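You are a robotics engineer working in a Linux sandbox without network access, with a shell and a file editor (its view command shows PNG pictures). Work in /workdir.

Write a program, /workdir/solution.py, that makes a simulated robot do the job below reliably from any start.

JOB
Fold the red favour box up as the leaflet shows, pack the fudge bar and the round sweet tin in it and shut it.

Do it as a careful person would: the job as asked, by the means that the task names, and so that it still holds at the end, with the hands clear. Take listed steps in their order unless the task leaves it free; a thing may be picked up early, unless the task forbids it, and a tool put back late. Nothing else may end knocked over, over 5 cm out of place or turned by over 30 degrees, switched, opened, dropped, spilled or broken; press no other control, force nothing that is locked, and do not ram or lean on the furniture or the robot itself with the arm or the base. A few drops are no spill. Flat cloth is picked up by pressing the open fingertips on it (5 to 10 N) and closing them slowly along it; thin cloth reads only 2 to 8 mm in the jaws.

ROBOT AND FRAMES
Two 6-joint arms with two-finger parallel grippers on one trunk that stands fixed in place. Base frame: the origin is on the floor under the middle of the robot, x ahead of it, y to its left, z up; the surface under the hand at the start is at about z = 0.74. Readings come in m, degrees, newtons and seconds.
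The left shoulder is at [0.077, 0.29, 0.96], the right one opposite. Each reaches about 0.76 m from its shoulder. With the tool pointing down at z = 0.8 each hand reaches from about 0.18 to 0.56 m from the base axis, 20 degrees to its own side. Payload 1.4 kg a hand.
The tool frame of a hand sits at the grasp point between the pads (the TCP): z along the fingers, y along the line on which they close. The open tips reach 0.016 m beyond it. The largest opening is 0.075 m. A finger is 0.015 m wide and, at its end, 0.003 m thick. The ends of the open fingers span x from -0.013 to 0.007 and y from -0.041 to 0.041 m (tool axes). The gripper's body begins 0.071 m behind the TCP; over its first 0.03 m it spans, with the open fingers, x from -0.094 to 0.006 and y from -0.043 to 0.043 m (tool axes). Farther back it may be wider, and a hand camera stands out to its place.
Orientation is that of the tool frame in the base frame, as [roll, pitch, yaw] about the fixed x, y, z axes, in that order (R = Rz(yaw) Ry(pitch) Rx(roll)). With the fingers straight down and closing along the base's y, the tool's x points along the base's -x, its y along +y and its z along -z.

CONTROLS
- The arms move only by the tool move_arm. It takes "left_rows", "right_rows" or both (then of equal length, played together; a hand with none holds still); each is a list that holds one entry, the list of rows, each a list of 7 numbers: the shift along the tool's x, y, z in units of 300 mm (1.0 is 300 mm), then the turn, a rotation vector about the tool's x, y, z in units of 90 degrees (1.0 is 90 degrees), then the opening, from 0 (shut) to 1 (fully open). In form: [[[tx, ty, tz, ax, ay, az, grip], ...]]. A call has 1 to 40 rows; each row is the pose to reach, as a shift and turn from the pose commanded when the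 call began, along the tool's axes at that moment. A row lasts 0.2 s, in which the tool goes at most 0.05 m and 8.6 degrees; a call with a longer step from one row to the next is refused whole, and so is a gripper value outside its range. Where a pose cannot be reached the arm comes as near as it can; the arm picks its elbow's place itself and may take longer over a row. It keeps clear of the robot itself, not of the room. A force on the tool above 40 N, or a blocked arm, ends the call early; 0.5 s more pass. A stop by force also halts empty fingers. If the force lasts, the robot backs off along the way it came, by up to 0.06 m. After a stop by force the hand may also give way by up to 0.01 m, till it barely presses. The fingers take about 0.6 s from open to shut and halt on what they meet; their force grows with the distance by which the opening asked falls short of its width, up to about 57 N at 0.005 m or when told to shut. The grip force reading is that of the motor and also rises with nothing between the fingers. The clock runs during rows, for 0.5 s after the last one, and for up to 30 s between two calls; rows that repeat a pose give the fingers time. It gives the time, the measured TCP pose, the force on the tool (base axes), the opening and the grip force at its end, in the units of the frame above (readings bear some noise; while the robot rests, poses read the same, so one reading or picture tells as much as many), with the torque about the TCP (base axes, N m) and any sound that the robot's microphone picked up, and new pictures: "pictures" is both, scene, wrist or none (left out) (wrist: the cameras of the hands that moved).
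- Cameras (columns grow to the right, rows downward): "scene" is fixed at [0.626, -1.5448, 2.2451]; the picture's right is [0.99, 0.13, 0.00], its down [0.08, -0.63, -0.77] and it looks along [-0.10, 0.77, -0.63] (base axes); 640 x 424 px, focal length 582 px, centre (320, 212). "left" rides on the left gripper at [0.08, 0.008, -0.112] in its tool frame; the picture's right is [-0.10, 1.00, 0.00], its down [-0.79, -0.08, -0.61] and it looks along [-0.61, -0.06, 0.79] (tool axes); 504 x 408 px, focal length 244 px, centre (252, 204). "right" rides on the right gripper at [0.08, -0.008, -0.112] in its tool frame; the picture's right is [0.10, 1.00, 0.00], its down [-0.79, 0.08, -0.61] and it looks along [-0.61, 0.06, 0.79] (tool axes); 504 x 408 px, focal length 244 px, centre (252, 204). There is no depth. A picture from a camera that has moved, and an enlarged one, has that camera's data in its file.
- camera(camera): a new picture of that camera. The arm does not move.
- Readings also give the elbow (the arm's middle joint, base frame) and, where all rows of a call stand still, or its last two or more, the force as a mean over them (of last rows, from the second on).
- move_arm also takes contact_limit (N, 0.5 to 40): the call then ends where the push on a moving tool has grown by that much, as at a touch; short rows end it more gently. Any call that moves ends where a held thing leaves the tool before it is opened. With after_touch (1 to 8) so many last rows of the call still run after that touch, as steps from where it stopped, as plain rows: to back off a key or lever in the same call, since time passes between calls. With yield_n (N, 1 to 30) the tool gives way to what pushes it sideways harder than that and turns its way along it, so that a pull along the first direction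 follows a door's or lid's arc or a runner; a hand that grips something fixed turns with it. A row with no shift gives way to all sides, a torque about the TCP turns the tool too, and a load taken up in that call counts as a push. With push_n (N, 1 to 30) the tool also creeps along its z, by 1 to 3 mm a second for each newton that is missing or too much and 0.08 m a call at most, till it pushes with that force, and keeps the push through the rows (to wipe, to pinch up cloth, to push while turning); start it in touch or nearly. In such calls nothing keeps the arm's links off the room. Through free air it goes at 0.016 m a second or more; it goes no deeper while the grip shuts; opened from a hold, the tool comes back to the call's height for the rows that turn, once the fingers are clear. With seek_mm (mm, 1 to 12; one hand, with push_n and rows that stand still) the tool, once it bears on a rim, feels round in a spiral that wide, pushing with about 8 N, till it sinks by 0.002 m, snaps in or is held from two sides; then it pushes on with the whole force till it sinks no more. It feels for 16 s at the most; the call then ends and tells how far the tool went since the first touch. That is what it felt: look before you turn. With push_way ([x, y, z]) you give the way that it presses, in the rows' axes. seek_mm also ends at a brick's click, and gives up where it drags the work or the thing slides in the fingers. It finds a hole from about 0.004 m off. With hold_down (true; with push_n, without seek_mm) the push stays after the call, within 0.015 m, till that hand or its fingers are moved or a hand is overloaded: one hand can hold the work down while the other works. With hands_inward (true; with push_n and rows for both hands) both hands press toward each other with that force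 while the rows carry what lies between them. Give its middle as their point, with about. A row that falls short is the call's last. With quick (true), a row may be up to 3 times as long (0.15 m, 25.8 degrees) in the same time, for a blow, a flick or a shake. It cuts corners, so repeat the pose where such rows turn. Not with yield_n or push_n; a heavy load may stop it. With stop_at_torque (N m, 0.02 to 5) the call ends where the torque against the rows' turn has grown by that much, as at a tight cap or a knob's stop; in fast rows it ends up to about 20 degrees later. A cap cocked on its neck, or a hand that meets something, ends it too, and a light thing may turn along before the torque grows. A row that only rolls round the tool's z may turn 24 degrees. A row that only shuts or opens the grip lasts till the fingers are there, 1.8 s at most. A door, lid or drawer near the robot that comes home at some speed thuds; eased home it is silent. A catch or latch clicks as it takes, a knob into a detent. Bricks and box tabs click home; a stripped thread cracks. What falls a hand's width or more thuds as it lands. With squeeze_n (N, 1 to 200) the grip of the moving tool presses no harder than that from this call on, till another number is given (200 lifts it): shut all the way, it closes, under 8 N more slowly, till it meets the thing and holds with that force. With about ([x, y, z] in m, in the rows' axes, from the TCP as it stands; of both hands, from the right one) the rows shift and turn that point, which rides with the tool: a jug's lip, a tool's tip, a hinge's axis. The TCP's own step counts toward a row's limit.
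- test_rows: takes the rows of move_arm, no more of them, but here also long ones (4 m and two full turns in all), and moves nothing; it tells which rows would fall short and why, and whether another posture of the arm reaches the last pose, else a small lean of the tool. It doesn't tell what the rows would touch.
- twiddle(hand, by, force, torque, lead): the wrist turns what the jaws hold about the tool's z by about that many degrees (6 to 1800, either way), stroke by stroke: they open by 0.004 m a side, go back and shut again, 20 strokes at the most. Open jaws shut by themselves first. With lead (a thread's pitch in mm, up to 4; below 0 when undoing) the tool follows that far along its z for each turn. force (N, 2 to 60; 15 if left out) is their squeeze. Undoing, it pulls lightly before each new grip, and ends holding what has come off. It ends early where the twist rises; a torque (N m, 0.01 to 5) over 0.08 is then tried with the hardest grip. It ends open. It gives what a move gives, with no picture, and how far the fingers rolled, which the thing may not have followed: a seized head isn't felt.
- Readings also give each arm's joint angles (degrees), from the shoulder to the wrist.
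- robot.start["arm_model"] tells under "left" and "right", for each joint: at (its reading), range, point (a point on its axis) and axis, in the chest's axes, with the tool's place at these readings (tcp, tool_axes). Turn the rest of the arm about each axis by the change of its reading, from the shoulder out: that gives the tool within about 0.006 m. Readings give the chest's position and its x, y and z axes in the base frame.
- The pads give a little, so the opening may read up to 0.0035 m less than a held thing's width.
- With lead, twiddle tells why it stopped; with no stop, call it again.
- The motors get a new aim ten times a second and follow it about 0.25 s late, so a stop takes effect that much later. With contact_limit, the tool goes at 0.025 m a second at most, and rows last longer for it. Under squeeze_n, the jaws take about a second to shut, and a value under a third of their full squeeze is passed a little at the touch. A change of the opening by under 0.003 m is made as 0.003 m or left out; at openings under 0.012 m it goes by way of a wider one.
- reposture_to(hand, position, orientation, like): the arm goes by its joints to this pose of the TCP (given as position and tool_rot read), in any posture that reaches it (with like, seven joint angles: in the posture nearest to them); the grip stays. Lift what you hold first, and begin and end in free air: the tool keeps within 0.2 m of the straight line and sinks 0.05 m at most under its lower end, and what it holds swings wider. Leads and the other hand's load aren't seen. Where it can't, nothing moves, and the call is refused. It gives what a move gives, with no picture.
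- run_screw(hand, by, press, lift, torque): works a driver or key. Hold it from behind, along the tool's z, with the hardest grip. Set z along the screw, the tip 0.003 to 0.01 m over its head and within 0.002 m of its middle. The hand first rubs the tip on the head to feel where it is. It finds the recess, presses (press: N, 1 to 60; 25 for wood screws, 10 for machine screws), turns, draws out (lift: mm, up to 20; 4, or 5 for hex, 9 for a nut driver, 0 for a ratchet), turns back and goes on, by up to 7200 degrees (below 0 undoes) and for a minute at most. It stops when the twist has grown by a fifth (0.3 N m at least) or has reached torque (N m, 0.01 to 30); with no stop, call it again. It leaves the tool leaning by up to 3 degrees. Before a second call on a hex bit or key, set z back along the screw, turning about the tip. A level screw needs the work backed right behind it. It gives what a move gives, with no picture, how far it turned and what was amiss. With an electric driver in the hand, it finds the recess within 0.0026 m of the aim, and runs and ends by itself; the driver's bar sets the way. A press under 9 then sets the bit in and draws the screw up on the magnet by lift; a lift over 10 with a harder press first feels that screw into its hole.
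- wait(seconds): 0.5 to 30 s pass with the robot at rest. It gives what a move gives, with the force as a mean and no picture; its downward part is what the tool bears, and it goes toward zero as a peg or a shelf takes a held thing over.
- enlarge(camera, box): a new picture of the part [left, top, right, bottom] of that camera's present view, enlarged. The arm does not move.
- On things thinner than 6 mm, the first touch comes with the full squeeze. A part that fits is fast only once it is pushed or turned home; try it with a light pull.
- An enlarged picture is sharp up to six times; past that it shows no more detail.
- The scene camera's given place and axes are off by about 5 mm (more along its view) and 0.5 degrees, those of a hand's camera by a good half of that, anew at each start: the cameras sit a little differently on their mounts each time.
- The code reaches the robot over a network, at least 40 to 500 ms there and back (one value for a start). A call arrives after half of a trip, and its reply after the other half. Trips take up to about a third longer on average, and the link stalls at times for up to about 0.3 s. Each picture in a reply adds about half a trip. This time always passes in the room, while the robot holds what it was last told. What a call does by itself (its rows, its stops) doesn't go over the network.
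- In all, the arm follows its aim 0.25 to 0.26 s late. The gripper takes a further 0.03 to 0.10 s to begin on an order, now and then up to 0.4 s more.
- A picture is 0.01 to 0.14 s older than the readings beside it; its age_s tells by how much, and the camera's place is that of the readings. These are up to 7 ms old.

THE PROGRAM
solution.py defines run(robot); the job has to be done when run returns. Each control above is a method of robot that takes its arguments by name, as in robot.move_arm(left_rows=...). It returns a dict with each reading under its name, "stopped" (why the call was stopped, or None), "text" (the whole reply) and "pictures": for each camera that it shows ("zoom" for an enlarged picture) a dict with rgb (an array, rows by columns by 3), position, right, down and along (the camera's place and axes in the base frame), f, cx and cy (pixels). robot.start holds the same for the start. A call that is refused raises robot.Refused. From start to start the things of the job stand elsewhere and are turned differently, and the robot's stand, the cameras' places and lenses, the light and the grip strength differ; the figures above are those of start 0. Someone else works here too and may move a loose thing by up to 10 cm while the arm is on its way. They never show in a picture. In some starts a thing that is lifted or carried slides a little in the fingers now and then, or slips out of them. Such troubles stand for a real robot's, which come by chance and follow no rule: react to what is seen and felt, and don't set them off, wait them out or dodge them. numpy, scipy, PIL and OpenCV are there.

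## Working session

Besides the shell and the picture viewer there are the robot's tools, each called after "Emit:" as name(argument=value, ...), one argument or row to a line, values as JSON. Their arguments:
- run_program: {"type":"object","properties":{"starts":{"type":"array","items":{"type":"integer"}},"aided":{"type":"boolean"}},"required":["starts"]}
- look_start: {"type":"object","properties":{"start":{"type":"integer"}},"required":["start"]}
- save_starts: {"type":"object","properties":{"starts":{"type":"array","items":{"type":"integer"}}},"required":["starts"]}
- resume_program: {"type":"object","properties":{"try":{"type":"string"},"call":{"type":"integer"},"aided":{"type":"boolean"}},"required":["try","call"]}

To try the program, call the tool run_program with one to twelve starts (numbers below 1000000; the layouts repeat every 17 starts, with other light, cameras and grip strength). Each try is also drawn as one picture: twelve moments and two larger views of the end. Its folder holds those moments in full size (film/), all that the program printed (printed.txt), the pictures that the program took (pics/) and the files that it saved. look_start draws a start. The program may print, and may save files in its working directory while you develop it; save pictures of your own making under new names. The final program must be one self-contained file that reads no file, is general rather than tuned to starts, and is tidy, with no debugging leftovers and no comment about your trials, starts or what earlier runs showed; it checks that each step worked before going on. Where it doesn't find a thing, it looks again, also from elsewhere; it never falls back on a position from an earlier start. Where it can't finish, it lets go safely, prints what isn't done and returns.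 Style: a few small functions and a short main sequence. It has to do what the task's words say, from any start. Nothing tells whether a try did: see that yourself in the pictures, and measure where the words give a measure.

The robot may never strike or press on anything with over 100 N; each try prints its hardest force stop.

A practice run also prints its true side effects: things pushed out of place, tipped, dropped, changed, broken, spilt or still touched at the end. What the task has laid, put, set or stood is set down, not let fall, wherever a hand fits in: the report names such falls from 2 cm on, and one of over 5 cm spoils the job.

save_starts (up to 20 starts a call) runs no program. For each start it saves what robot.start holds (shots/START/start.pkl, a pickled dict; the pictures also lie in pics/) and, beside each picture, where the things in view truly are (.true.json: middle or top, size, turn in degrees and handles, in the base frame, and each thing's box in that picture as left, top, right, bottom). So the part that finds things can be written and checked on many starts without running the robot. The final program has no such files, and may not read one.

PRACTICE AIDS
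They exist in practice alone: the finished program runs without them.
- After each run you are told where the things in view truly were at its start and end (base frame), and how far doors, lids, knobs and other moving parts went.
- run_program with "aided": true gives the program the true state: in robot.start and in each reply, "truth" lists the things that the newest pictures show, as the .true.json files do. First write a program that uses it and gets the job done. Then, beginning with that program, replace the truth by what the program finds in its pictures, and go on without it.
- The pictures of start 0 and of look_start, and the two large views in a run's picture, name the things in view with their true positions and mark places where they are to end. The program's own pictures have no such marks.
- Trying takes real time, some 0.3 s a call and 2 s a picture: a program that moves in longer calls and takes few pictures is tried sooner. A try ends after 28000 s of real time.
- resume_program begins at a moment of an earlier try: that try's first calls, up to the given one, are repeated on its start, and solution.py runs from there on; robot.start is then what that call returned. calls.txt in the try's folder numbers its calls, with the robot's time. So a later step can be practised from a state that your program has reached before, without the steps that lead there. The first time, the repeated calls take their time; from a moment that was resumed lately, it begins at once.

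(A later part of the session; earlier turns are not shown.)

```bash
cd /workdir/dev; cat exp.py
```

```text
def see(arm,keep=False):
    t=arm.rig.tracker;shot=arm.shoot();t.reset(JITTER,JITTER_SPREAD,0)
    t.state,t.doubt,due,ok=t.fit(shot,t.state);save(overlay(t,shot,t.state,due,ok),'z' if keep else 'o')
    print(DEV['n'],'see',arm.hand[0],ok.sum(),due.sum(),(t.state[:2]*1000),t.state[5].round(1),*[f"{abbr(c)}:{t.angle(c):.0f}" for c in CREASES if abs(t.angle(c))>1.4],'true',tstr(True))
def moved(rig,mm=5,deg=2,**ang):
    t=rig.tracker;t.reset([0,1,5],[mm/1000,mm/1000,deg])
    for i,c in enumerate(CREASES):
        if abbr(c) in ang: t.reset([6+i],8,tang(c) if ang[abbr(c)] is None else ang[abbr(c)])
def down(arm,place,yaw=0,tilt=(0,0)):
    out=unit((place-FOOT[arm.hand])*(1,1,0));side=np.cross(Z,out)
    return hand_at(place,-Z+out*np.tan(np.radians(tilt[0]))+side*np.tan(np.radians(tilt[1])),-out*cos(yaw)-side*sin(yaw))
def park(arm): arm.travel(down(arm,np.array([.3,.33 if arm.hand=='left' else -.25,1.0])))
def st_cal(rig):
    DEV.pop('off',0)
    t=rig.tracker;t.state[:2]=tbox()[:2,3];t.state[5]=turn_of(tbox())[2]
    for a in rig.arms: a.synchronise()
    park(rig.left)
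    for a,views in((rig.right,[((.36,.04,.9),0,(35,0)),((.3,.05,.87),55,(25,10)),((.4,.05,.87),-55,(25,-10))]),(rig.left,[((.38,.2,.92),0,(25,0)),((.36,.15,.87),70,(0,25)),((.38,.28,.87),-70,(0,-25))])):
        for p,yaw,tilt in views: a.travel(down(a,np.array(p),yaw,tilt));see(a)
        if a is rig.right: park(a)
def sync(rig):
    t=rig.tracker;off=DEV.setdefault('off',t.state[:2]-tbox()[:2,3]);t.state[:2]=tbox()[:2,3]+off;t.state[5]=turn_of(tbox())[2];t.state[ANGLES]=[tang(c) for c in CREASES]
def look(arm,keep=False):
    rig=arm.rig;t=rig.tracker;shot=arm.shoot();sync(rig)
    if keep: save(shot.rgb)
def pinch(a,c,x,lean,cs,cycles):
    rig=a.rig;pt=lambda w:(.004,cs*w/2,TIP)
    def P(roll,w): return rig.hinge(c)@pose((x,-.005,CARD/2),roll*X)@hand_at((0,0,0),(-cs*sin(lean),0,-cos(lean)),cs*X,pt(w))
    a.travel(pose(.05*Z)@P(-1.6,JAWS));look(a)
    for k in range(cycles):
        a.move([pose(.006*Z)@P(-1.6,JAWS)],pace=.035);a.trim()
        a.move([P(-1.6,JAWS)]*2,force=[0*Z,-22*Z],point=pt(.06))
        w=apply(inv(PANELS[c].hinge),PANELS[c].outline)[:,1].max()+.004
        a.move([P(-1.6,w)],force=-22*Z,point=pt(.06),jaws=w-.02,squeeze_n=14);w=a.width;show(a,'squeezed',pt(w))
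        a.move([P(r,w) for r in(5,25,47)],force=-20*Z,point=pt(w));show(a,'rolled',pt(a.width))
        a.move([P(47,JAWS)]*2,force=[-8*Z,0*Z],point=pt(JAWS),jaws=JAWS,squeeze_n=200)
    a.move([pose(.05*Z)@P(20,JAWS)],pace=.035);show(a,'pinched');sync(rig)
def bend(a,c,angles,start,**kw):
    H=a.rig.hinge(c);G=inv(H@pose(turn=start*X))@a.goal
    a.move([H@pose(turn=k*X)@G for k in angles],**kw)
def tip(rig,p,u,cam): return rig.box@hand_at(np.array(p)/1000,-np.array(u,float),cam)
def hold(b,T,n=22): b.travel(pose(.04*Z)@T,jaws=0);b.move([T,T],force=[0*Z,-n*Z]);show(b,'hold')
def off(b,by=.05*Z): b.move([b.tool,pose(by)@b.tool])
def carry(a,x,y,yaw):
    rig=a.rig;sync(rig);G=pose((x,y,TABLE+CARD/2),yaw*Z);a.move([G@inv(rig.box)@a.goal],force=-2*Z,pace=.015);show(a,'carried');sync(rig)
def settle(a,c):
    """The held wall lies between the pads: move the box to match; returns the wall's angle."""
    rig=a.rig;t=rig.tracker;H=rig.hinge(c);T=inv(H)@a.tool;n=T[:3,1]*np.sign(T[1,1])
    B=H@pose((T[0,3],(T[:3,3]-T[0,3]*X)@n/n[1],0),np.degrees(np.arctan2(-n[0],n[1]))*Z)@pose(-T[0,3]*X)@inv(H)@rig.box
    t.state[:2]=B[:2,3];t.state[5]=turn_of(B)[2];k=90+np.degrees(np.arcsin(n[2]));t.state[6+CREASES.index(c)]=k
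    a.preload=a.preload+a.aim-a.joints;a.aim=a.joints
    print('settle',(t.state[:2]-DEV['off'])*1000,t.state[5].round(1),round(k),tstr(1));return k
def st_front(rig):
    a=rig.left;sync(rig);c='front wall'
    pinch(a,c,-.06,15,1,2)
    G=lambda k,r=.028:rig.hinge(c)@pose(turn=(k-90)*X)@hand_at((-.06,0,r),(-sin(15),0,-cos(15)),X)
    out=rig.hinge(c)[:3,1];a.move([pose(.028*out+.04*Z)@G(75,.014),pose(.028*out)@G(75,.014)])
    a.move([pose(.03*out)@G(75,.014),G(75,.028),G(75,.028)],jaws=[.045,0,0],pace=.008);show(a,'closed')
    k=settle(a,c)
    bend(a,c,[90,115,143],k,force=[-3*Z,-5*Z,-12*Z]);rig.call('wait',seconds=3);show(a,'over');bend(a,c,[110,85],143);show(a,'back');settle(a,c)
    x,y=rig.box[:2,3];carry(a,.36,.235,-50)
    a.move([a.goal,pose(.09*Z)@a.goal],jaws=JAWS);look(a);show(a,'free')
def crease_length(c):
    l=apply(inv(PANELS[c].hinge),PANELS[c].outline);return np.ptp(l[abs(l[:,1])<1e-4,0])
def torque(rig,c,k): return 4.5*crease_length(c)*np.radians(np.clip(k-rig.tracker.angle(c)+4,0,20))
def touch(rig,panel,xy,angles,n=0,off=0):
    P=rig.panels(angles);T=P[panel];return Step(tips_at(apply(T,np.r_[xy,-1.4-off]/1000)),P,n*T[:3,2])
def free(rig,p,angles=None): return Step(tips_at(apply(rig.box,np.array(p)/1000)),rig.panels(angles))
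def plan(a,steps,tag=''):
    P,c=a.plan(steps);print('plan',tag,a.hand[0],*[f'{i}:'+''.join(f'{n}{v:.0f}' for n,v in zip('jch',r) if v>3) for i,r in enumerate(c) if r.max()>3]);return P
def go(a,steps,P,i=0,j=None,pace=.012,**kw): a.move(P[i:j],force=[s.force for s in steps[i:j]],jaws=[s.jaws for s in steps[i:j]],pace=pace,**kw)
LEVEL=np.array([spin(Z,side)@spin(Y,180+tilt) for side in range(0,360,10) for tilt in range(-48,49,6)])
def press(b,xy,n,states,away=None,jaws=0):
    rig=b.rig;p=apply(rig.box,np.r_[xy,1.4]/1000);A=LEVEL if jaws else ATTITUDES
    if away: A=A[A[:,:3,2]@rig.box[:3,:3]@unit(np.array(away,float))<-cos(14)]
    P=tips_at(p,A);c=np.array([b.strain(Step(P,rig.panels(s),-8*Z,jaws))[1].sum(0) for s in states]);i=c.sum(0).argmin();T=P[i];print('press',b.hand[0],c[:,i].round(),-T[:3,2]@rig.box[:3,:3],T[:3,0]@rig.box[:3,:3])
    b.travel(pose(.02*Z)@T@pose(-.02*Z),jaws=jaws);b.move([T,T],force=[0*Z,-n*Z]);show(b,'hold')
def off(b): T=b.tool;b.move([T,pose(.02*Z)@T@pose(-.02*Z)])
def view(rig,eye=(-.1,.7,.35),**k): zoom(rig,(0,.03,.06),.22,eye)
def st_lift(rig):
    pinch(rig.left,'left lid wing',.08,25,-1,1)
def fork(place,normal,panels,n=0,jaws=JAWS,deep=0):
    d=ATTITUDES[:,:3,1]@normal
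    return Step(tips_at(place,ATTITUDES[SIDE*d>.8])@pose(SIDE*jaws/2*Y+deep*Z),panels,n*normal,jaws,False if deep else None)
def clamp(rig,panel,xy,angles,force=NO_FORCE,jaws=0,held=True,back=0):
    P=rig.panels(angles);return Step(P[panel]@tips_at(np.r_[xy,0]/1000,closing_along(SIDE*Z))@pose(-back*Z),P,force,jaws,held)
def dirs(rig,P): print((-P[:,:3,2]@rig.box[:3,:3]*10).T.round().astype(int))
def st_back(rig):
    a,b=rig.left,rig.right;c='back wall';w='left lid wing';B=rig.box
    press(b,(82,-40),25,[{c:k} for k in range(80,126,15)])
    S=[fork(apply(B,np.array(p)/1000),Z,rig.panels({w:v})) for p,v in(((-175,215,35),18),((-165,215,6),18),((-135,216,4),40))]
    for x,y,k,l in((-125,218,5,1),(-97,220,10,4),(-97,222,22,10),(-97,225,36,16),(-97,228,52,20),(-97,230,66,22)):
        P=rig.panels({c:k,'lid':l,w:35});S.append(fork(apply(P['lid'],np.array((x,y,-1.4))/1000),P['lid'][:3,2],P,torque(rig,c,k)/.16,JAWS,.02))
    F=lambda k:B[:3,:3]@(0,-sin(k),cos(k))*torque(rig,c,k)/.065;G=hand_at((-.08,.233,0),(cos(30),-sin(30),0),-Y)
    for k,l,f,j in((70,20,0*Z,0),(95,0,F(95),0),(110,-2,F(110),0),(120,-2,F(120),0),(90,0,0*Z,0),(80,0,0*Z,JAWS)):
        P=rig.panels({c:k,'lid':l,w:0});S.append(Step((P['lid']@G)[None],P,f,j,False))
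    P=plan(a,S);a.travel(P[0]);look(a);go(a,S,P,1,2);a.trim()
    for i,j in((2,5),(5,9),(9,10),(10,13)): go(a,S,P,i,j);show(a,j)
    rig.call('wait',seconds=3);b.shoot();show(a);go(a,S,P,13,15);a.move([P[-1]@pose(-.09*Z)]);look(a);off(b);show(a);park(b)
def st_w3(rig): sync(rig);park(rig.left);cheat(rig,fw=79)
def st_over(rig):
    a,b=rig.left,rig.right;c='back wall';B=rig.box
    press(b,(203,0),25,[{c:k} for k in range(70,150,15)],jaws=.055);k0=rig.tracker.angle(c)
    S=[touch(rig,c,(-88,124),{},0,15)]
    for k in np.linspace(k0,146,6):
        y=124-10*(k-k0)/(146-k0);n=torque(rig,c,k)/(y-66.5)*1000;s=touch(rig,c,(-88,y),{c:k},n);S.append(s._replace(force=s.force-.55*n*s.panels[c][:3,1]))
    S+=[touch(rig,c,(-88,118),{c:110},0,3),touch(rig,c,(-88,122),{c:80},0,10)]
    P=plan(a,S,c);dirs(rig,P);a.travel(P[0],jaws=0)
    for i,j in((1,4),(4,7),(7,9)): go(a,S,P,i,j);j==7 and (b.shoot(),view(rig));show(a,j)
    look(b);off(b);park(a);park(b)
def sweep(a,c,xy,k1,back=True,panel=None):
    rig=a.rig;k0=rig.tracker.angle(c);r=apply(inv(PANELS[c].hinge),np.r_[xy,0]/1000)[1]
    S=[touch(rig,c,xy,{},0,15)]+[touch(rig,c,xy,{c:k},torque(rig,c,k)/r) for k in np.linspace(k0,k1,2+int((k1-k0)/22))]
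    rest=.62*(k1-22);S+=[touch(rig,c,xy,{c:(k1+rest)/2},0,3),touch(rig,c,xy,{c:rest},0,10)]
    P=plan(a,S,c);a.travel(P[0],jaws=0);go(a,S,P,1,-2,.02);show(a,'swept');LOCAL(rig) and view(rig,(0,-.25,.75));go(a,S,P,-2,None,.02);look(a);show(a)
def st_ears(rig):
    for side,s,a in(('left',-1,rig.left),('right',1,rig.right)):
        b=rig.other(a);press(b,(-s*25,0),25,[{}],(-s*.5,-.1,.8))
        for end,e in(('back',1),('front',-1)): sweep(a,f'{side} {end} ear',(s*155,e*(102 if e>0 else 92)),145)
        off(b);park(a);park(b)
SIDE=-1
BOX=(.38,.23,-90)
def cheat(rig,**ang):
    s=rig.robot;s.d.joint('floor').qpos[:]=np.r_[BOX[:2],TABLE+CARD/2,cos(BOX[2]/2),0,0,sin(BOX[2]/2)]
    for c,i in zip(CREASES,s.ci):
        if abbr(c) in ang: s.d.qpos[i]=np.radians(ang[abbr(c)]);s.rest[CREASES.index(c)]=np.radians(ang[abbr(c)]+(3 if 'wall' in c and abbr(c)[0] in 'fb' else -3))
    rig.call('wait',seconds=.5);sync(rig)
def st_w(rig): sync(rig);park(rig.left);cheat(rig,fw=78,bw=78,llw=10)
def leaning(rig,away,tol=14): return ATTITUDES[ATTITUDES[:,:3,2]@rig.box[:3,:3]@unit(np.array(away,float))<-cos(tol)]
def chain(side,o,t,i): return {f'{side} outer wall':o,f'{side} wall top':t,f'{side} inner wall':i,**({f'{side} {e} ear':90 for e in('front','back')} if o>70 else {})}
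def finger(place,other,jaws,tol,panels,force,sg):
    A=closing_along(sg*other) if tol==0 else ATTITUDES[sg*ATTITUDES[:,:3,1]@other>cos(tol)]
    return Step(tips_at(place,A)@pose(sg*jaws/2*Y),panels,force,jaws,False if tol==0 else None)
def either(a,make,tag):
    S=min((make(sg) for sg in(1,-1)),key=lambda S:a.plan(S)[1].sum());return S,plan(a,S,tag)
def hold_front(b,x,away):
    rig=b.rig;c='front wall';P=rig.panels();H=P[c]@PANELS[c].hinge
    A=np.concatenate([H@tips_at((x,.03,0),closing_along(g*Z)) for g in(1,-1)]);A=A[A[:,:3,0]@H[:3,0]*x>=0]
    A=A[A[:,:3,2]@H[:3,:3]@(sin(away),cos(away),0)<-cos(9)]
    cost=b.strain(Step(A,P,-10*Z,0,True))[1].sum(0);T=A[cost.argmin()];print('hold',b.hand[0],cost.min().round(),(T[:3,0]@rig.box[:3,:3]).round(1))
    b.travel(pose(.055*H[:3,1])@T,jaws=.045);b.move([T,T],jaws=[.045,0]);show(b,'closed');k=settle(b,c)
def let_go(b): T=b.tool;b.move([T,T,pose(.06*Z)@T],jaws=[0,.04,.04])
def raise_side(a,side,s):
    rig=a.rig;b=rig.other(a);hold_front(b,s*.055,s*20);sync(rig);B=rig.box;n=f'{side} inner wall';G=b.goal;E=B@pose(-s*.108*X)
    S=[free(rig,(s*x,0,z),k and chain(side,*k)) for x,z,k in((268,14,None),(192,14,(30,4,3)),(188,40,(34,8,7)))]
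    S+=[touch(rig,n,(s*x,0),chain(side,*k),f,off) for x,k,f,off in((200,(42,6,5),1,0),(203,(60,7,6),1.5,0),(205,(78,8,7),2,0),(205,(96,10,8),2.5,0),(205,(70,3,2),0,0),(205,(42,0,0),0,8))]
    P=plan(a,S,side);a.travel(P[0],jaws=0);b.move([pose(.002*Z)@E@spin(Y,-s*15)@inv(E)@G]);show(b,'tilted')
    go(a,S,P,1,2);b.move([G,G],force=[0*Z,-15*Z]);go(a,S,P,2,7);b.shoot();show(a,'raised');go(a,S,P,7,9,.02);let_go(b);look(b);show(a)
SHOULDER=(-.082,0,-.048)
def bars(b,side,s):
    rig=b.rig;sync(rig);B=rig.box
    def spot(end,k,n,up=0,d=.027):
        e=1 if end=='back' else -1;c=f'{end} wall';p=apply(inv(B)@rig.panels({c:k})[f'{side} {end} ear'],(s*(.105+d),e*.1275,0));r=unit((p-(0,e*.0665,0))*(0,1,1))
        return p+up*Z,-n*r+(n>0)*e*np.cross(X,r)*torque(rig,c,k)/.068
    def P(back,front):
        (p,f),(q,g)=back,front;d=(p-q)*(0,1,1);w=min(JAWS,norm(d)-.006);d=unit(d);sh=norm(f)/(norm(f)+norm(g)+1e-9)
        A=spin(X,bearing(d[2],d[1]))@hand_at((0,0,0),(-s*sin(LEAN),0,-cos(LEAN)),-s*X,(-.03,s*(w/2+.003),-.011))
        return B@pose(p)@A,B[:3,:3]@(f+g),w,(-.03,s*w*(sh-.5),-.011)
    k,m=rig.tracker.angle('back wall'),rig.tracker.angle('front wall')
    def air(back): return P(back,(back[0]+(0,-.08,.016),0*Z))
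    def air0(front): return P((front[0]+(0,.0785,.02),0*Z),front)
    W0=[air0(spot('front',*v)) for v in((m,0,.02),(m,0,.003),(m,10),(95,12),(85,0,.002),(80,0,.02))]
    W1=[air(spot('back',*v)) for v in((k,0,.02),(k,0,.003),(k,10),((k+92)/2,12),(93,14))];m=78
    hold=(spot('back',92,0)[0],np.array((0,2,-15)))
    W2=[P(hold,spot('front',*v,d=.034)) for v in((m,0,.004),(m,9),((m+92)/2,11),(93,12))];W2.append((W2[-1][0],-30*Z,W2[-1][2],(-.03,0,-.011)))
    b.travel(W0[0][0]);b.trim()
    for W in(W0[1:],W1,W2):
        T,F,J,Q=zip(*W);b.move(T,force=F,jaws=J,point=Q,pace=.005);rig.other(b).shoot();zoom(rig,(s*.05,0,.06),.13,(-s*.25,-.1,.07));show(b,'bars')
    look(rig.other(b));sync(rig);rig.tracker.state[6:8]=90
LEAN=50
def st_w4(rig): sync(rig);park(rig.left);cheat(rig,fw=69,bw=58,llw=10,rfe=75,rbe=74,lfe=74,lbe=73,row=45)
def roll_side(a,side,s):
    rig=a.rig;b=rig.other(a);sync(rig);B=rig.box;out=s*B[:3,0];n=f'{side} inner wall'
    def make(sg):
        S=[]
        for x,k,off,jaws,tol,f in((216,None,12,0,70,(0,0)),(214,(58,10,8),0,0.02,60,(-2,0)),(213,(78,20,12),0,.06,45,(-2,-1)),(212,(91,50,12),0,JAWS,30,(-2,-2)),(211,(91,76,13),0,JAWS,20,(-2,-3)),(212,(91,95,25),0,JAWS,0,(-1,-3)),(214,(90,95,48),0,.058,0,(0,-3))):
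            P=rig.panels(k and chain(side,*k));S.append(finger(apply(P[n],np.array((s*x,0,-1.4-off))/1000),out,jaws,tol,P,f[0]*out+f[1]*Z,sg))
        for x,z,jaws,k,f in((80,18,.034,(90,62),-3),(100,12,.01,(90,90),0)):
            S.append(finger(apply(B,np.array((s*x,0,z))/1000),out,jaws,0,rig.panels(chain(side,90,*k)),f*Z,sg))
        return S
    S,P=either(a,make,side);a.travel(P[0],jaws=0)
    dirs(rig,P)
    for i,j in((1,6),(6,8),(8,9)): go(a,S,P,i,j);a.shoot();show(a,j)
    a.move([P[-1]]*2,jaws=0);a.shoot();show(a,'nipped')
    if a.width>.0105: raise Failed('jam')
    a.move([P[-1],P[-1],pose(.06*Z)@P[-1]],jaws=[0,.04,.04]);look(a);show(a,'free')
EDGE=unit(np.array((-.032,0,-.033)))
def seat(a,side,s):
    rig=a.rig;b=rig.other(a);B=rig.box;e=ATTITUDES[:,:3,:3]@EDGE@B[:3,:3];A=ATTITUDES[(s*e[:,0]>.5)&(e[:,2]>0)&(e[:,2]<.3)];pt=(-.018,0,.001)
    P=pose(apply(B,(s*.101,0,.068)))@A@pose(np.negative(pt));c=a.strain(Step(P,rig.panels(),-10*Z,0,False))[1].sum(0);T=P[c.argmin()];print('seat',c.min(),(T[:3,:3]@EDGE@B[:3,:3]).round(2),(-T[:3,2]@B[:3,:3]).round(2))
    a.travel(pose(.02*Z)@T,jaws=0);a.trim()
    for f in(10,20,30): a.move([T,T],force=[-f*Z/2,-f*Z],point=pt);look(b);show(a,'top',pt)
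    off(a);close(b,(s*.1,-.03,.003),.035);look(a);show(a)
def st_rr(rig): raise_side(rig.right,'right',1)
def st_bars(rig): bars(rig.left,'left',-1)
def st_sr(rig): roll_side(rig.right,'right',1);off(rig.left);look(rig.left)
def st_rl(rig): park(rig.left);raise_side(rig.left,'left',-1)
def st_sl(rig): press(rig.right,(20,0),22,[{}],(.5,-.1,.8));roll_side(rig.left,'left',-1);off(rig.right);look(rig.right)
def st_redo(rig):
    a=rig.left;sync(rig);a.move([pose(-.1*rig.box[:3,0])@a.goal]);look(rig.right);show(a)
def st_toB(rig):
    b=rig.left;hold_front(b,.0,10);carry(b,*BOX);let_go(b);look(b);park(b)
def st_w2(rig):
    global BOX
    sync(rig);park(rig.left);o=BOX;BOX=(.36,.245,-52);cheat(rig,fw=79,bw=72,llw=10);BOX=o
def st_fing(rig):
    a=rig.left;p=DEV['scene'];at=np.array([.33,.12,.93]);d=unit((p['position']-at))
    print(d)
    A=np.concatenate([tips_at(at,closing_along(g*d)) for g in(1,-1)]);c=a.strain(Step(A,rig.panels()))[1].sum(0);T=A[c.argmin()];print(c.min())
    a.travel(T,jaws=0);zoom(rig,apply(inv(rig.box)@a.tool,(-.02,0,-.045)),.085)
    pickle.dump((a.tool,p),open('fing.pkl','wb'));park(a)
def shoulder(b,side,s):
    rig=b.rig;sync(rig);B=rig.box
    def P(p): return B@hand_at(p,(s*sin(LEAN),sin(PITCH),-cos(LEAN)),s*X,SHOULDER)
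    def spot(k): p=apply(inv(B)@rig.panels({'back wall':k})[f'{side} back ear'],(s*.1426,.1267,0));p[0]=s*.115;return p
    k=rig.tracker.angle('back wall')
    W=[(spot(k)+(0,.012,.02),(0,0,0)),(spot(k)+(0,.012,0),(0,-2,-6)),(spot((k+90)/2)+(0,.004,0),(0,-3,-10)),(spot(91)+(0,-.004,0),(0,-2,-14)),(spot(91)+(0,-.004,0),(0,-1,-25))]
    T=[P(w[0]) for w in W];F=[B[:3,:3]@w[1] for w in W]
    b.travel(T[0],jaws=0);b.trim()
    for i,j in((1,4),(4,5)): b.move(T[i:j],force=F[i:j],pace=.005,point=SHOULDER if j<5 else (-.06,0,0));show(b,'bars')
    zoom(rig,(s*.05,0,.06),.12,(-s*.25,-.1,.07));look(rig.other(b));show(b)
def st_sh(rig): rig.right.shift(.06*Z);off(rig.left);shoulder(rig.left,'left',-1)
def st_b1(rig): bars(rig.left,'left',-1)

def hold_side(b,side,s,y=0):
    rig=b.rig;B=rig.box;A=np.concatenate([B@tips_at((s*.1047,y,.026),closing_along(g*X)) for g in(1,-1)]);A=A[A[:,2,2]<-cos(40)]
    cost=b.strain(Step(A,rig.panels(),-10*Z,.01,True))[1].sum(0);T=A[cost.argmin()];print('hold',b.hand[0],cost.min().round(),(-T[:3,2]@B[:3,:3]).round(1))
    b.travel(pose(.06*Z)@T,jaws=.04);b.move([T,T],jaws=[.04,0]);show(b,'closed')
def st_top(rig):
    a=rig.right;sync(rig);park(rig.left);P=tips_at(apply(rig.box,(.104,0,.068)),leaning(rig,(.2,-.4,.9),25));c=a.strain(Step(P,rig.panels(),-10*Z))[1].sum(0);T=P[c.argmin()]
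    a.travel(pose(.02*Z)@T,jaws=0);a.trim();a.move([T,T],force=[0*Z,-20*Z]);look(rig.left);show(a,'top');off(a);look(rig.left);show(a)
def st_e2(rig):
    hold_side(rig.right,'right',1);rig.right.move([rig.right.goal],force=-10*Z)
    for end,e in(('back',1),('front',-1)): sweep(rig.left,f'left {end} ear',(-155,e*(102 if e>0 else 92)),162)
def st_rl(rig):
    a=rig.left;s=-1;side='left';b=rig.right;sync(rig);B=rig.box;n=f'{side} inner wall';G=b.goal;E=B@pose(-s*.108*X)
    S=[free(rig,(s*x,0,z),k and chain(side,*k)) for x,z,k in((268,14,None),(192,14,(30,4,3)),(188,40,(34,8,7)))]
    S+=[touch(rig,n,(s*x,0),chain(side,*k),f,off) for x,k,f,off in((200,(42,6,5),1,0),(203,(60,7,6),1.5,0),(205,(78,8,7),2,0),(205,(96,10,8),2.5,0),(205,(70,3,2),0,0),(205,(42,0,0),0,8))]
    P=plan(a,S,side);a.travel(P[0],jaws=0);b.move([pose(.002*Z)@E@spin(Y,-s*12)@inv(E)@G]);show(b,'tilted')
    go(a,S,P,1,2);b.move([G,G],force=[0*Z,-15*Z]);go(a,S,P,2,7);b.shoot();show(a,'raised');go(a,S,P,7,9,.02);look(b);show(a)
def st_sl(rig): roll_side(rig.left,'left',-1);let_go(rig.right);look(rig.right)
def close(a,at,half):
    rig=a.rig;sh=a.shoot();t=rig.tracker;t.state[JITTER]=0;T,M=t.camera(sh,t.state);p=apply(inv(T@M)@rig.box,at);u,v=project(sh,p);w=sh.focal*half/p[2]
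    save(rig.call('enlarge',camera=a.hand,box=[int(np.clip(u-w*1.25,0,470)),int(np.clip(v-w,0,380)),int(np.clip(u+w*1.25,30,504)),int(np.clip(v+w,30,408))])['pictures']['zoom']['rgb'])
def peek(a,eye,at):
    rig=a.rig;M=rig.tracker.mounts[a.hand];e,p=apply(rig.box,[eye,at]);A=ATTITUDES[(ATTITUDES@M)[:,:3,2]@unit(p-e)>cos(25)];P=pose(e)@A@pose(-M[:3,3])
    up=np.array([apply(inv(T@M),p)[1] for T in P]);P=P[up<-.01];c=a.strain(Step(P,rig.panels(),0*Z,JAWS))[1].sum(0);print('peek',c.min().round());a.travel(P[c.argmin()])
def st_top(rig):
    a=rig.right;b=rig.left;sync(rig);close(b,(.1,-.03,.003),.035)
    A=leaning(rig,(.1,-.3,.9),25);P=tips_at(apply(rig.box,(.099,0,.068)),A[abs(A[:,:3,0]@rig.box[:3,0])>.7]);c=a.strain(Step(P,rig.panels(),-10*Z))[1].sum(0);T=P[c.argmin()];print(c.min(),T[:3,:3].T@rig.box[:3,:3])
    a.travel(pose(.02*Z)@T,jaws=0);a.trim()
    for f in(10,20,30): a.move([T,T],force=[-f*Z/2,-f*Z]);look(b);show(a,'top')
    off(a);close(b,(.1,-.03,.003),.035);show(a)
    hold_side(a,'right',1);T=a.goal
    for w in(.0088,.013,.0095): a.move([T]*3,jaws=w,force=-20*Z*(w<.01));look(b);show(a,w)
    close(b,(.1,-.03,.003),.035);let_go(a);look(b);show(a)

def st_sr(rig): roll_side(rig.right,'right',1)
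def st_pr(rig): seat(rig.right,'right',1);off(rig.left);look(rig.left)
def st_sl(rig): roll_side(rig.left,'left',-1)
def st_pl(rig): seat(rig.left,'left',-1)

def let_go(b): T=b.tool;b.move([T,T,pose(.06*Z)@T],jaws=[b.jaws,.04,.04])
def slide(a,side,s):
    rig=a.rig;B=rig.box;A=np.concatenate([B@tips_at((s*.1047,-.01,.022),closing_along(g*X)) for g in(1,-1)]);A=A[A[:,2,2]<-cos(40)]
    T=A[a.strain(Step(A,rig.panels(),-10*Z,.01,True))[1].sum(0).argmin()];U=pose(.02*Z)@T
    a.travel(pose(.06*Z)@T,jaws=.04)
    for n in(7,10,10):
        a.move([U,U],jaws=[.03,0],squeeze_n=n);show(a,'gripped');a.move([U,U,pose(-.005*Z)@U],force=[-12*Z,-24*Z,-27*Z]);a.shoot();show(a,'slid')
        a.move([a.tool]*2,jaws=[0,.03],squeeze_n=200)
        if tang(f'{side} wall top')>79: break
    a.move([U,U,U],jaws=[.03,0,0],force=[0*Z,0*Z,-16*Z]);a.shoot();show(a,'firm');a.move([a.tool]*2,jaws=[0,.03])
    a.move([pose(.06*Z)@T]);look(a);show(a)
def st_slide(rig): sync(rig);slide(rig.left,'left',-1);let_go(rig.right);park(rig.right)
def st_w5(rig):
    sync(rig);park(rig.left);rig.robot.d.eq_active[:]=1;cheat(rig,llw=10,**{k:90 for k in 'fw bw rfe rbe lfe lbe row low rwt lwt riw liw'.split()})
C=(.43,.19,-100)
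def st_toC(rig): hold_side(rig.left,'left',-1,-.02);carry(rig.left,*C);rig.left.move([rig.left.goal],force=-12*Z);look(rig.right)
def st_tuck(rig):
    a=rig.right;c='tuck flap';sync(rig)
    def make(sg):
        global SIDE
        SIDE=sg;return [clamp(rig,c,(72,297),{},jaws=.04,held=False,back=.045)]+[clamp(rig,c,(72,297),{c:k,'lid':l},jaws=j) for k,l,j in((0,0,.04),(0,0,0),(0,12,0),(30,12,0),(60,10,0),(90,8,0),(115,6,0),(140,5,0),(105,3,0),(75,2,0),(75,2,.03))]+[clamp(rig,c,(72,297),{c:75},jaws=.03,back=.05)]
    S,P=either(a,make,c);dirs(rig,P);a.travel(P[0],jaws=.04)
    for i,j in((1,3),(3,6),(6,9),(9,13)): go(a,S,P,i,j,.02);rig.left.shoot();show(a,j);j==9 and view(rig,(.3,-.5,.4))
    look(a);show(a)
def st_wr(rig): sweep(rig.right,'right lid wing',(141,188),173)
def st_wl(rig): let_go(rig.left);hold_side(rig.right,'right',1,-.04);sweep(rig.left,'left lid wing',(-141,188),173)
def lift_to(a,x,y,yaw):
    rig=a.rig;sync(rig);G=pose((x,y,TABLE+CARD/2),yaw*Z)@inv(rig.box)@a.goal;U=pose(.015*Z);a.move([U@a.goal,U@G,G],pace=.015);a.shoot();show(a,'carried');sync(rig)
def st_toC(rig): hold_side(rig.left,'left',-1,-.02);lift_to(rig.left,*C);rig.left.move([rig.left.goal],force=-12*Z);look(rig.right)
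def grip(b,panel,xy,away,states=({},),n=12,tol=25,thick=0):
    rig=b.rig;A=np.concatenate([rig.panels()[panel]@tips_at(np.r_[xy,thick]/1000,closing_along(g*Z)) for g in(1,-1)]);A=A[A[:,:3,2]@rig.box[:3,:3]@unit(np.array(away,float))<-cos(tol)]
    c=sum(b.strain(Step(A,rig.panels(s),-n*Z,.02,True))[1].sum(0) for s in states)+b.strain(Step(A@pose(-.06*Z),rig.panels(),0*Z,.04))[1].sum(0);T=A[c.argmin()];print('grip',b.hand[0],c.min().round(),-T[:3,2]@rig.box[:3,:3],T[:3,0]@rig.box[:3,:3])
    b.back=.085 if panel=="lid" else .06;b.travel(T@pose(-b.back*Z),jaws=.04);b.move([T,T,T],jaws=[.04,0,0],force=[0*Z,0*Z,-n*Z]);show(b,'closed')
def let_go(b): T=b.tool;b.move([T,T,T@pose(-getattr(b,"back",.06)*Z)],jaws=[b.jaws,.04,.04])
def st_toC(rig): hold_side(rig.left,'left',-1,-.02);lift_to(rig.left,*C);let_go(rig.left)
def st_tuck(rig):
    sync(rig);grip(rig.left,'left lid wing',(-112,215),(-.6,0,.8));sweep(rig.right,'tuck flap',(45,308),138)
def st_wl(rig): let_go(rig.left);grip(rig.right,'front wall',(45,-98),(.4,0,.9));sweep(rig.left,'left lid wing',(-141,188),173)
C=(.42,.19,-90)
def st_tuck(rig):
    sync(rig);grip(rig.right,'lid',(72,205),(.85,0,.5),[{'tuck flap':k} for k in(0,45,90,138)]);sweep(rig.left,'tuck flap',(0,308),138)
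def st_wl(rig): sweep(rig.left,'left lid wing',(-141,188),173)
def st_wr(rig): let_go(rig.right);grip(rig.left,'front wall',(-45,-98),(-.4,0,.9));sweep(rig.right,'right lid wing',(141,188),173)
def st_toC(rig):
    a=rig.right
    if a.width>.02: hold_side(a,'right',1,-.02)
    park(rig.left);lift_to(a,*C);a.move([a.goal],force=-12*Z)
def st_wl(rig): sweep(rig.left,'left lid wing',(-134,171),178);let_go(rig.right);grip(rig.left,'front wall',(-55,-98),(-.5,0,.85),tol=10)
def st_tuck(rig):
    a=rig.right;c='tuck flap';sync(rig)
    def make(sg):
        global SIDE
        SIDE=sg;return [clamp(rig,c,(70,295),{},jaws=.04,held=False,back=.045)]+[clamp(rig,c,(70,295),{c:k,'lid':l},jaws=j) for k,l,j in((0,0,.04),(0,0,0),(30,2,0),(60,2,0),(85,1,0),(108,0,0),(85,0,0),(62,0,0),(62,0,.03))]+[clamp(rig,c,(70,295),{c:62},jaws=.03,back=.05)]
    S,P=either(a,make,c);dirs(rig,P);a.travel(P[0],jaws=.04)
    for i,j in((1,3),(3,7),(7,11)): go(a,S,P,i,j,.02);rig.left.shoot();show(a,j);j==7 and view(rig,(.3,-.5,.4))
    look(a);show(a)
def st_wr(rig): sweep(rig.right,'right lid wing',(134,171),178)
def pack(a,name,spot,axes,squeeze,opening):
    rig=a.rig;t=DEV['T'][name];p=np.r_[t['centre'][:2]+DEV['off'],TABLE+.014];P=rig.panels();q=apply(rig.box,(*spot,.0064))
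    A=np.concatenate([closing_along(spin(Z,t['yaw']+k)[:3,1])[::2] for k in axes]);A=A[A[:,2,2]<-cos(41)];turns=spin(Z,np.arange(-90,91,15))
    pick=a.strain(Step(tips_at(p,A),P,0*Z,JAWS))[1].sum(0)
    put=np.array([sum(a.strain(Step(tips_at(q+h*Z,R@A),P,0*Z,opening))[1].sum(0) for h in(0,.08)) for R in turns])
    i,j=np.unravel_index((pick+put).argmin(),put.shape);T,U=tips_at(p,A[j]),tips_at(q,turns[i]@A[j]);print('pack',pick[j].round(),put[i,j].round(),-U[:3,2]@rig.box[:3,:3],U[:3,1]@rig.box[:3,:3])
    a.travel(pose(.05*Z)@T);a.trim();a.move([T]);a.trim();a.move([T,T],jaws=0,squeeze_n=squeeze);show(a,'picked')
    V=pose(.09*Z-.06*rig.box[:3,1])@U;a.move([pose(.06*Z)@T,pose(.16*rig.box[:3,0])@V,V,pose(.08*Z)@U],pace=.03);a.trim();a.move([U],force=-2*Z);show(a,'put');a.move([U,U,pose(.085*Z)@U],jaws=opening,squeeze_n=200);look(a);show(a)
    print(apply(inv(tbox()),DEV['T'][name]['centre'])*1000)
def st_pack(rig):
    let_go(rig.left);park(rig.left);pack(rig.right,'fudge bar',(-.033,0),(0,180),5,.058);pack(rig.right,'round sweet tin',(.05,0),range(0,360,30),12,.066)
def st_shut(rig):
    a,b=rig.right,rig.left;c='tuck flap';sync(rig);B=rig.box;t0=rig.tracker.angle(c);xy=(0,293)
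    def push(l,t,n):
        s=touch(rig,c,xy,{c:t,'lid':l});p=apply(inv(B)@s.panels[c],np.r_[xy,0]/1000)-(0,.0665,.065)
        return s._replace(force=B[:3,:3]@(np.cross(X,p)*.3/(p@p)-n*unit(p)))
    S=[touch(rig,c,xy,{},0,15)]+[push(l,t0+d,n) for l,d,n in((0,3,2),(12,8,3),(25,6,2),(40,4,1),(52,4,1))]+[push(*v) for v in((52,80,7),(54,100,9),(57,116,9),(65,116,9),(74,115,9),(75,103,2))]+[free(rig,(0,-80,80),{c:102,'lid':72})]
    P=plan(a,S,'shut');dirs(rig,P);a.travel(P[0],jaws=0);go(a,S,P,1,6);a.shoot();show(a,'down');sync(rig)
    Q=[free(rig,(0,y,z)) for y,z in((88,85),(80,52),(70,52))];R=plan(b,Q,'stop');b.travel(R[0],jaws=0);go(b,Q,R,1,3)
    for i,j in((6,9),(9,11),(11,13)): go(a,S,P,i,j,.008);j==9 and a.trim();a.shoot();show(a,j);view(rig,(.5,-.3,.25))
    off(b);S=[touch(rig,'lid',(0,235),{'lid':l,c:t},n,o) for l,t,n,o in((60,102,0,15),(72,102,3,0),(90,90,6,0),(90,90,15,0),(90,90,0,0),(80,90,0,30))]
    P=plan(a,S,'press');a.travel(P[0],jaws=0);go(a,S,P,1,4);a.shoot();show(a,'pressed');go(a,S,P,4,6);rig.call('wait',seconds=5);look(a);show(a);view(rig,(.5,-.3,.25))
def st_wl(rig): sweep(rig.left,'left lid wing',(-134,171),178);let_go(rig.right);sync(rig);grip(rig.left,'front wall',(-55,-98),(-.5,0,.85),[{'tuck flap':k,'lid':12} for k in(50,90)])
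def st_slide(rig):
    sync(rig);slide(rig.left,'left',-1)
    if tang('left wall top')<80: raise Failed('not seated')
def st_lg(rig): let_go(rig.left);park(rig.left)
def st_lg(rig):
    if min(tang('left lid wing'),tang('right lid wing'))<78: raise Failed('wing')
    rig.right.shift(.04*rig.box[:3,0]);let_go(rig.left);park(rig.left)
def st_wr(rig): sync(rig);grip(rig.left,'tuck flap',(-55,290),(-.9,0,.4),tol=35);let_go(rig.right);sweep(rig.right,'right lid wing',(139,185),178)
def twist_plan(rig):
    c='tuck flap';xy=(62,298)
    def make(sg):
        global SIDE
        SIDE=sg;return [clamp(rig,c,xy,{},jaws=.04,held=False,back=.055)]+[clamp(rig,c,xy,{c:k,'lid':l},jaws=j) for k,l,j in((0,0,.04),(0,0,0),(30,1,0),(60,1,0),(85,0,0),(108,-1,0),(85,0,0),(58,0,0),(58,0,.03))]+[clamp(rig,c,xy,{c:58},jaws=.03,back=.06)]
    return either(rig.right,make,c)
def st_wl(rig):
    a=rig.right;S,P=twist_plan(rig);a.travel(P[0],jaws=.04);go(a,S,P,1,3,.02);a.move([P[2]],force=-8*Z);let_go(rig.left);sweep(rig.left,'left lid wing',(-139,185),178)
    grip(rig.left,'front wall',(-55,-98),(-.5,0,.85),[{'tuck flap':k,'lid':12} for k in(50,90)])
    for i,j in((3,7),(7,11)): go(a,S,P,i,j,.02);rig.left.shoot();show(a,j)
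    look(a);show(a)

D=(.41,.2,-50)
def st_lg(rig):
    if min(tang('left lid wing'),tang('right lid wing'))<75: raise Failed('wing')
    park(rig.right);lift_to(rig.left,*D);let_go(rig.left);park(rig.left)
def st_pack(rig): sync(rig);pack(rig.right,'fudge bar',(-.032,0),(0,180),5,.056);pack(rig.right,'round sweet tin',(.036,0),range(0,360,30),7,.066)
def twist(a,c,xy,k1):
    rig=a.rig;sync(rig);k0=rig.tracker.angle(c);rest=.62*(k1-22)+3
    def make(sg):
        global SIDE
        SIDE=sg;return [clamp(rig,c,xy,{},jaws=.04,held=False,back=.05),clamp(rig,c,xy,{},jaws=.04)]+[clamp(rig,c,xy,{c:k}) for k in[*np.linspace(k0,k1,6),(k1+rest)/2,rest]]+[clamp(rig,c,xy,{c:rest},jaws=.03,back=b) for b in(0,.055)]
    S,P=either(a,make,c);print((-P[1,:3,2]@rig.box[:3,:3]).round(2));a.travel(P[0],jaws=.04)
    for i,j in((1,3),(3,8),(8,12)): go(a,S,P,i,j,.02);rig.other(a).shoot();show(a,j)
    look(a);show(a)
def st_wl(rig): twist(rig.left,'left lid wing',(-130,205),115);sweep(rig.left,'left lid wing',(-141,195),178)
def st_tuck(rig): let_go(rig.right);sync(rig);grip(rig.left,'front wall',(-55,-98),(-.5,0,.85),[{'tuck flap':k,'lid':12} for k in(50,90)]);twist(rig.right,'tuck flap',(70,295),108)
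def st_wr(rig): twist(rig.right,'right lid wing',(130,205),115);sweep(rig.right,'right lid wing',(141,195),178)

def st_hf(rig): let_go(rig.right);sync(rig);grip(rig.left,'front wall',(-55,-98),(-.5,0,.85),[{'tuck flap':k,'lid':12} for k in(50,90)])
def st_tuck(rig): twist(rig.right,'tuck flap',(72,297),108)
D=(.42,.17,-52)
```

```bash
cd /workdir/dev; cat harness.py go.py last.sh dbg.py
```

```text
# ================= dev harness
import builtins,pickle,base64,zlib,traceback,time
from PIL import Image
np.set_printoptions(precision=1,suppress=True,linewidth=200)
_log=open('log.txt','w');DEV=dict(n=0,T={},k=0,shots=[])
def print(*a): builtins.print(*a,file=_log,flush=True)
def LOCAL(rig): return type(rig.robot).__name__=='Sim'
def abbr(n): return ''.join(w[0] for w in n.split())
_call=Rig.call
def _logged(rig,control,**kw):
    r=_call(rig,control,**kw);DEV['n']+=1;DEV['rig']=rig
    for x in r.get('truth',[]): DEV['T'][x['name'].replace('red favour box ','')]=dict(x,n=DEV['n'])
    for l in r.get('text','').split('\n'):
        if l and not l.startswith(('clock','left_','right_','chest')) and not any(k in l for k in('joints allow','as was asked','its own','taken','stops so far')): print('  NOTE',DEV['n'],l[:200])
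    for k in r:
        if 'sound' in k or 'hear' in k: print('  SOUND',DEV['n'],k,r[k])
    if 'click' in r.get('text',''): print('  CLICK',DEV['n'],[l for l in r['text'].split('\n') if 'click' in l])
    if r.get('stopped') and LOCAL(rig): print('  STOP',r['stopped'])
    return r
Rig.call=_logged
def tbox():
    b=DEV['T']['red favour box'];return pose(b['centre'],b['yaw']*Z)
def tang(c): return DEV['T'].get(c,{}).get('now',0)
def tstr(every=False):
    if 'red favour box' not in DEV['T']: return ''
    b=DEV['T']['red favour box'];old=DEV.setdefault('old',{});o=f"[{b['centre'][0]*1000:.0f} {b['centre'][1]*1000:.0f} {b['centre'][2]*1000-741.4:.0f} {b['yaw']:.0f} {b.get('tilt')}]"
    for c in CREASES:
        if abs(tang(c)-(0 if every else old.get(c,0)))>1.4: o+=f" {abbr(c)}:{tang(c):.0f}";old[c]=tang(c)
    return o
def show(arm,tag='',pt=(0,0,TIP)):
    rig=arm.rig;B=inv(rig.box);t=''
    if LOCAL(rig): t=' '.join(f"{a}/{abbr(b) if b!='table' else 'T'}={f:.0f}" for (a,b),f in rig.robot.touch.items() if f>.3);rig.robot.touch.clear()
    I=lambda v:' '.join(str(int(round(x))) for x in v)
    print(DEV['n'],tag,arm.hand[0],'tip',I(apply(B@arm.tool,pt)*1000),'err',I((apply(B@arm.tool,pt)-apply(B@arm.goal,pt))*1000),'F',I(B[:3,:3]@rig.readings[arm.hand+'_ft_force']),f"w{arm.width*1000:.1f}/{rig.readings[arm.hand+'_grip_force']:.0f}",tstr(),t)
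def save(im,name=None):
    DEV['k']+=1;Image.fromarray(im).save(f"{name or 'z'}{DEV['k']}.png")
def zoom(rig,at=(0,0,.05),half=.16,eye=(.5,-.3,.35)):
    P=apply(rig.box,at)
    if LOCAL(rig): return save(rig.robot.view(apply(rig.box,np.add(at,eye)),P,150*norm(eye)/half))
    p=DEV['scene'];d=P-p['position'];z=d@p['along'];u=p['cx']+p['f']*(d@p['right'])/z;v=p['cy']+p['f']*(d@p['down'])/z;w=p['f']*half/z
    save(rig.call('enlarge',camera='scene',box=[int(max(0,u-w*1.3)),int(max(0,v-w)),int(min(640,u+w*1.3)),int(min(424,v+w))])['pictures']['zoom']['rgb'])
def overlay(t,shot,x,due,ok):
    im=shot.rgb.copy()
    for q,o in zip(project(shot,t.edges(shot,x)[0])[due],ok[due]): cv2.circle(im,tuple(q.round().astype(int).tolist()),1,(0,255,0) if o else (0,0,255),-1)
    return im
_shoot=Arm.shoot
def _kept(arm):
    s=_shoot(arm);t=arm.rig.tracker
    pickle.dump(dict(shot=tuple(s._replace(rgb=cv2.imencode('.png',s.rgb)[1])),state=t.state,doubt=t.doubt,mounts=t.mounts,T=DEV['T'],n=DEV['n']),open(f"shot{DEV['n']:03d}.pkl",'wb'));return s
Arm.shoot=_kept
def mark(rig,name):
    st=dict(dev={k:v for k,v in DEV.items() if k!='rig'},tracker=rig.tracker.__dict__,arms=[{k:v for k,v in a.__dict__.items() if k!='rig'} for a in rig.arms],
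            rig={k:v for k,v in rig.__dict__.items() if k not in('robot','readings','left','right','arms','tracker')},readings={k:v for k,v in rig.readings.items() if k not in('pictures','truth','arm_model')})
    pickle.dump(st,open(f'mark_{name}.pkl','wb'));print('MARK',name,DEV['n'],f"t={rig.readings['clock']:.0f}",tstr(True))
    if LOCAL(rig): pickle.dump(rig.robot,open(f'sim_{name}.pkl','wb'))
def restore(robot,st):
    rig=Rig.__new__(Rig);rig.__dict__.update(st['rig']);rig.robot=robot;rig.readings=st['readings'];rig.tracker=Tracker.__new__(Tracker);rig.tracker.__dict__.update(st['tracker']);DEV.update(st['dev']);DEV['k']=0
    rig.left,rig.right=rig.arms=Arm.__new__(Arm),Arm.__new__(Arm)
    for a,d in zip(rig.arms,st['arms']): a.__dict__.update(d);a.rig=rig
    return rig
def run(robot):
    if RESUME: rig=restore(robot,pickle.loads(zlib.decompress(base64.b64decode(RESUME))))
    else:
        rig=Rig(robot);DEV['scene']={k:v for k,v in robot.start['pictures']['scene'].items() if k!='rgb'}
        for x in robot.start.get('truth',[]): DEV['T'][x['name'].replace('red favour box ','')]=x
    try:
        for name in TODO: globals()['st_'+name](rig);mark(rig,name)
    except Exception: print((lambda t:t.strip().split(chr(10))[-1] if "Failed:" in t else t[-700:])(traceback.format_exc(-3)));show(rig.left);show(rig.right);zoom(rig)
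_follow=Arm.follow
def _checked(arm,rows,**o):
    q=np.array([r[0] for r in rows]);m=np.minimum(q-LOWEST,HIGHEST-q).min(0)
    if m.min()<0: print('  LIMIT',arm.hand,m)
    return _follow(arm,rows,**o)
Arm.follow=_checked
"""go.py real|local START stage,stage [from=mark[@rundir]] [k=v sim options]"""
import sys,os,glob,zlib,base64,pickle,re,time
os.environ['OPENBLAS_NUM_THREADS']='1'
sys.path.insert(0,'/workdir/dev')
mode,start,todo=sys.argv[1],int(sys.argv[2]),sys.argv[3].split(',');opt=dict(a.split('=',1) for a in sys.argv[4:])
frm=opt.pop('from',None);cols=int(opt.pop('cols',4));exp=opt.pop('exp','exp.py');quiet=opt.pop('q',0);wd=opt.pop('wd',f'/tmp/loc{start}');res=''
if frm:
    if mode=='local': f=f'{wd}/mark_{frm}.pkl'
    else: f=sorted(glob.glob(f"/workdir/runs/{frm.split('@')[1] if '@' in frm else ''}*_start{start}/mark_{frm.split('@')[0]}.pkl"))[-1]
    res=base64.b64encode(zlib.compress(open(f,'rb').read())).decode()
    if mode=='real': print('resume try',f.split('/')[-2],'call',pickle.load(open(f,'rb'))['dev']['n'])
src=''.join(open(f).read() for f in sorted(glob.glob('/workdir/dev/src/*.py')))+open('/workdir/dev/harness.py').read()+open('/workdir/dev/'+exp).read()+f'\nTODO={todo!r}\nRESUME={res!r}\n'+opt.pop('set','')+'\n'
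if mode=='real': open('/workdir/solution.py','w').write(src);sys.exit()
import sim,util
os.makedirs(wd,exist_ok=True);os.chdir(wd)
for f in glob.glob('*.png'): os.remove(f)
open('prog.py','w').write(src);t0=time.time()
robot=pickle.load(open(f'sim_{frm}.pkl','rb')) if frm else sim.Sim(start,**{k:eval(v) for k,v in opt.items()})
G={};exec(compile(src,wd+'/prog.py','exec'),G);G['run'](robot)
if not quiet:
    print(open('log.txt').read(),f'real {time.time()-t0:.0f}s')
    f=sorted(glob.glob('z*.png'),key=lambda s:int(re.findall(r'\d+',s)[0]))
    if f: util.montage(f,cols,'/workdir/pics/z.png')
#!/bin/bash
# print last run's output and make a montage of its z*.png
d=$(ls -d /workdir/runs/* | sort -V | tail -1); echo $d
[ -z "$Q" ] && cut -c1-${W:-260} $d/log.txt
cd /workdir/dev; python3 -c "
from util import *
import re
f=sorted(glob.glob('$d/z*.png'),key=lambda s:[int(x) for x in re.findall(r'\d+',os.path.basename(s))])
if f: montage(f,${1:-3},'/workdir/pics/z.png',${2:-1})
"
exec(open('/workdir/dev/exp.py').read())
_go=Rig.call
def _c(rig,control,**kw):
    s=rig.robot
    def hook(s):
        DEV['h']=DEV.get('h',0)+1
        if DEV['h']%EVERY==0:
            zoom(rig,AT,HALF,EYE);W=inv(s.body('floor'))
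            print('   ',np.degrees(s.d.qpos[s.qi[HAND]]).round(),(apply(W@s.body(HAND),TIP*Z)*1000).round(),*[f"{abbr(c)}:{v:.0f}" for c,v in zip(CREASES,np.degrees(s.d.qpos[s.ci])) if abbr(c) in WATCH],*[f"{a}/{abbr(b)}={norm(f):.0f}" for (a,b),f in s.contacts().items() if a[0]==HAND[0].upper() and norm(f)>.3])
    s.hook=hook if DEV['n']+1 in CALLS else None
    r=_go(rig,control,**kw);s.hook=None
    if DEV['n']>=max(CALLS): raise SystemExit
    return r
Rig.call=_c;EVERY=3;AT=(0,.05,.06);HALF=.2;EYE=(-.1,.7,.35);HAND='left';WATCH=[]
_run=run
def run(robot):
    try:_run(robot)
    except SystemExit: pass
```

```bash
cd /workdir/dev; python3 go.py real 15 wr,tuck,lg,pack from=wl@042; ls /workdir/runs | tail -3
```

```text
resume try 042_start15 call 227
041_start15
042_start15
043_start15
```

```bash
cd /workdir; cut -c1-170 runs/043_start15/log.txt; tail -5 runs/042_start15/log.txt | cut -c1-200
```

```text
plan right lid wing r
238 swept r tip 74 83 112 err 14 18 7 F 10 -2 3 w0.0/37 [412 213 -0 -86 0] l:14 rlw:63 
240  r tip 108 46 104 err 3 3 -1 F -2 3 -1 w0.0/38 [406 208 1 -90 0] fw:91 l:15 rlw:54 
MARK wr 240 t=490 [406 208 1 -90 0] fw:91 bw:89 l:15 tf:54 rfe:90 rbe:90 row:90 rwt:91 riw:89 rlw:54 lfe:90 lbe:90 low:90 lwt:81 liw:99 llw:90
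<run_path>.Failed: wing
240  l tip -55 -66 29 err -3 -9 -2 F -7 -2 15 w2.2/50 [406 208 1 -90 0] 
240  r tip 108 46 104 err 3 3 -1 F -2 3 -1 w0.0/38 [406 208 1 -90 0] 
plan right lid wing r
238 swept r tip 70 92 149 err 17 27 28 F 16 -5 11 w0.0/38 [423 220 -0 -83 0] l:23 rwt:94 riw:86 rlw:55 
240  r tip 110 34 122 err 2 3 0 F -1 3 0 w0.0/38 [411 211 2 -90 1] fw:91 bw:91 l:20 tf:52 llw:87 
MARK wr 240 t=489 [411 211 2 -90 1] fw:91 bw:91 l:20 tf:52 rfe:90 rbe:90 row:90 rwt:94 riw:85 rlw:56 lfe:90 lbe:90 low:90 lwt:81 liw:99 llw:87
MARK lg 242 t=497 [394 235 -0 -98 0] fw:91 bw:91 l:10 tf:52 rfe:90 rbe:90 row:90 rwt:94 riw:85 rlw:27 lfe:90 lbe:90 low:90 lwt:81 liw:99 llw:87
```

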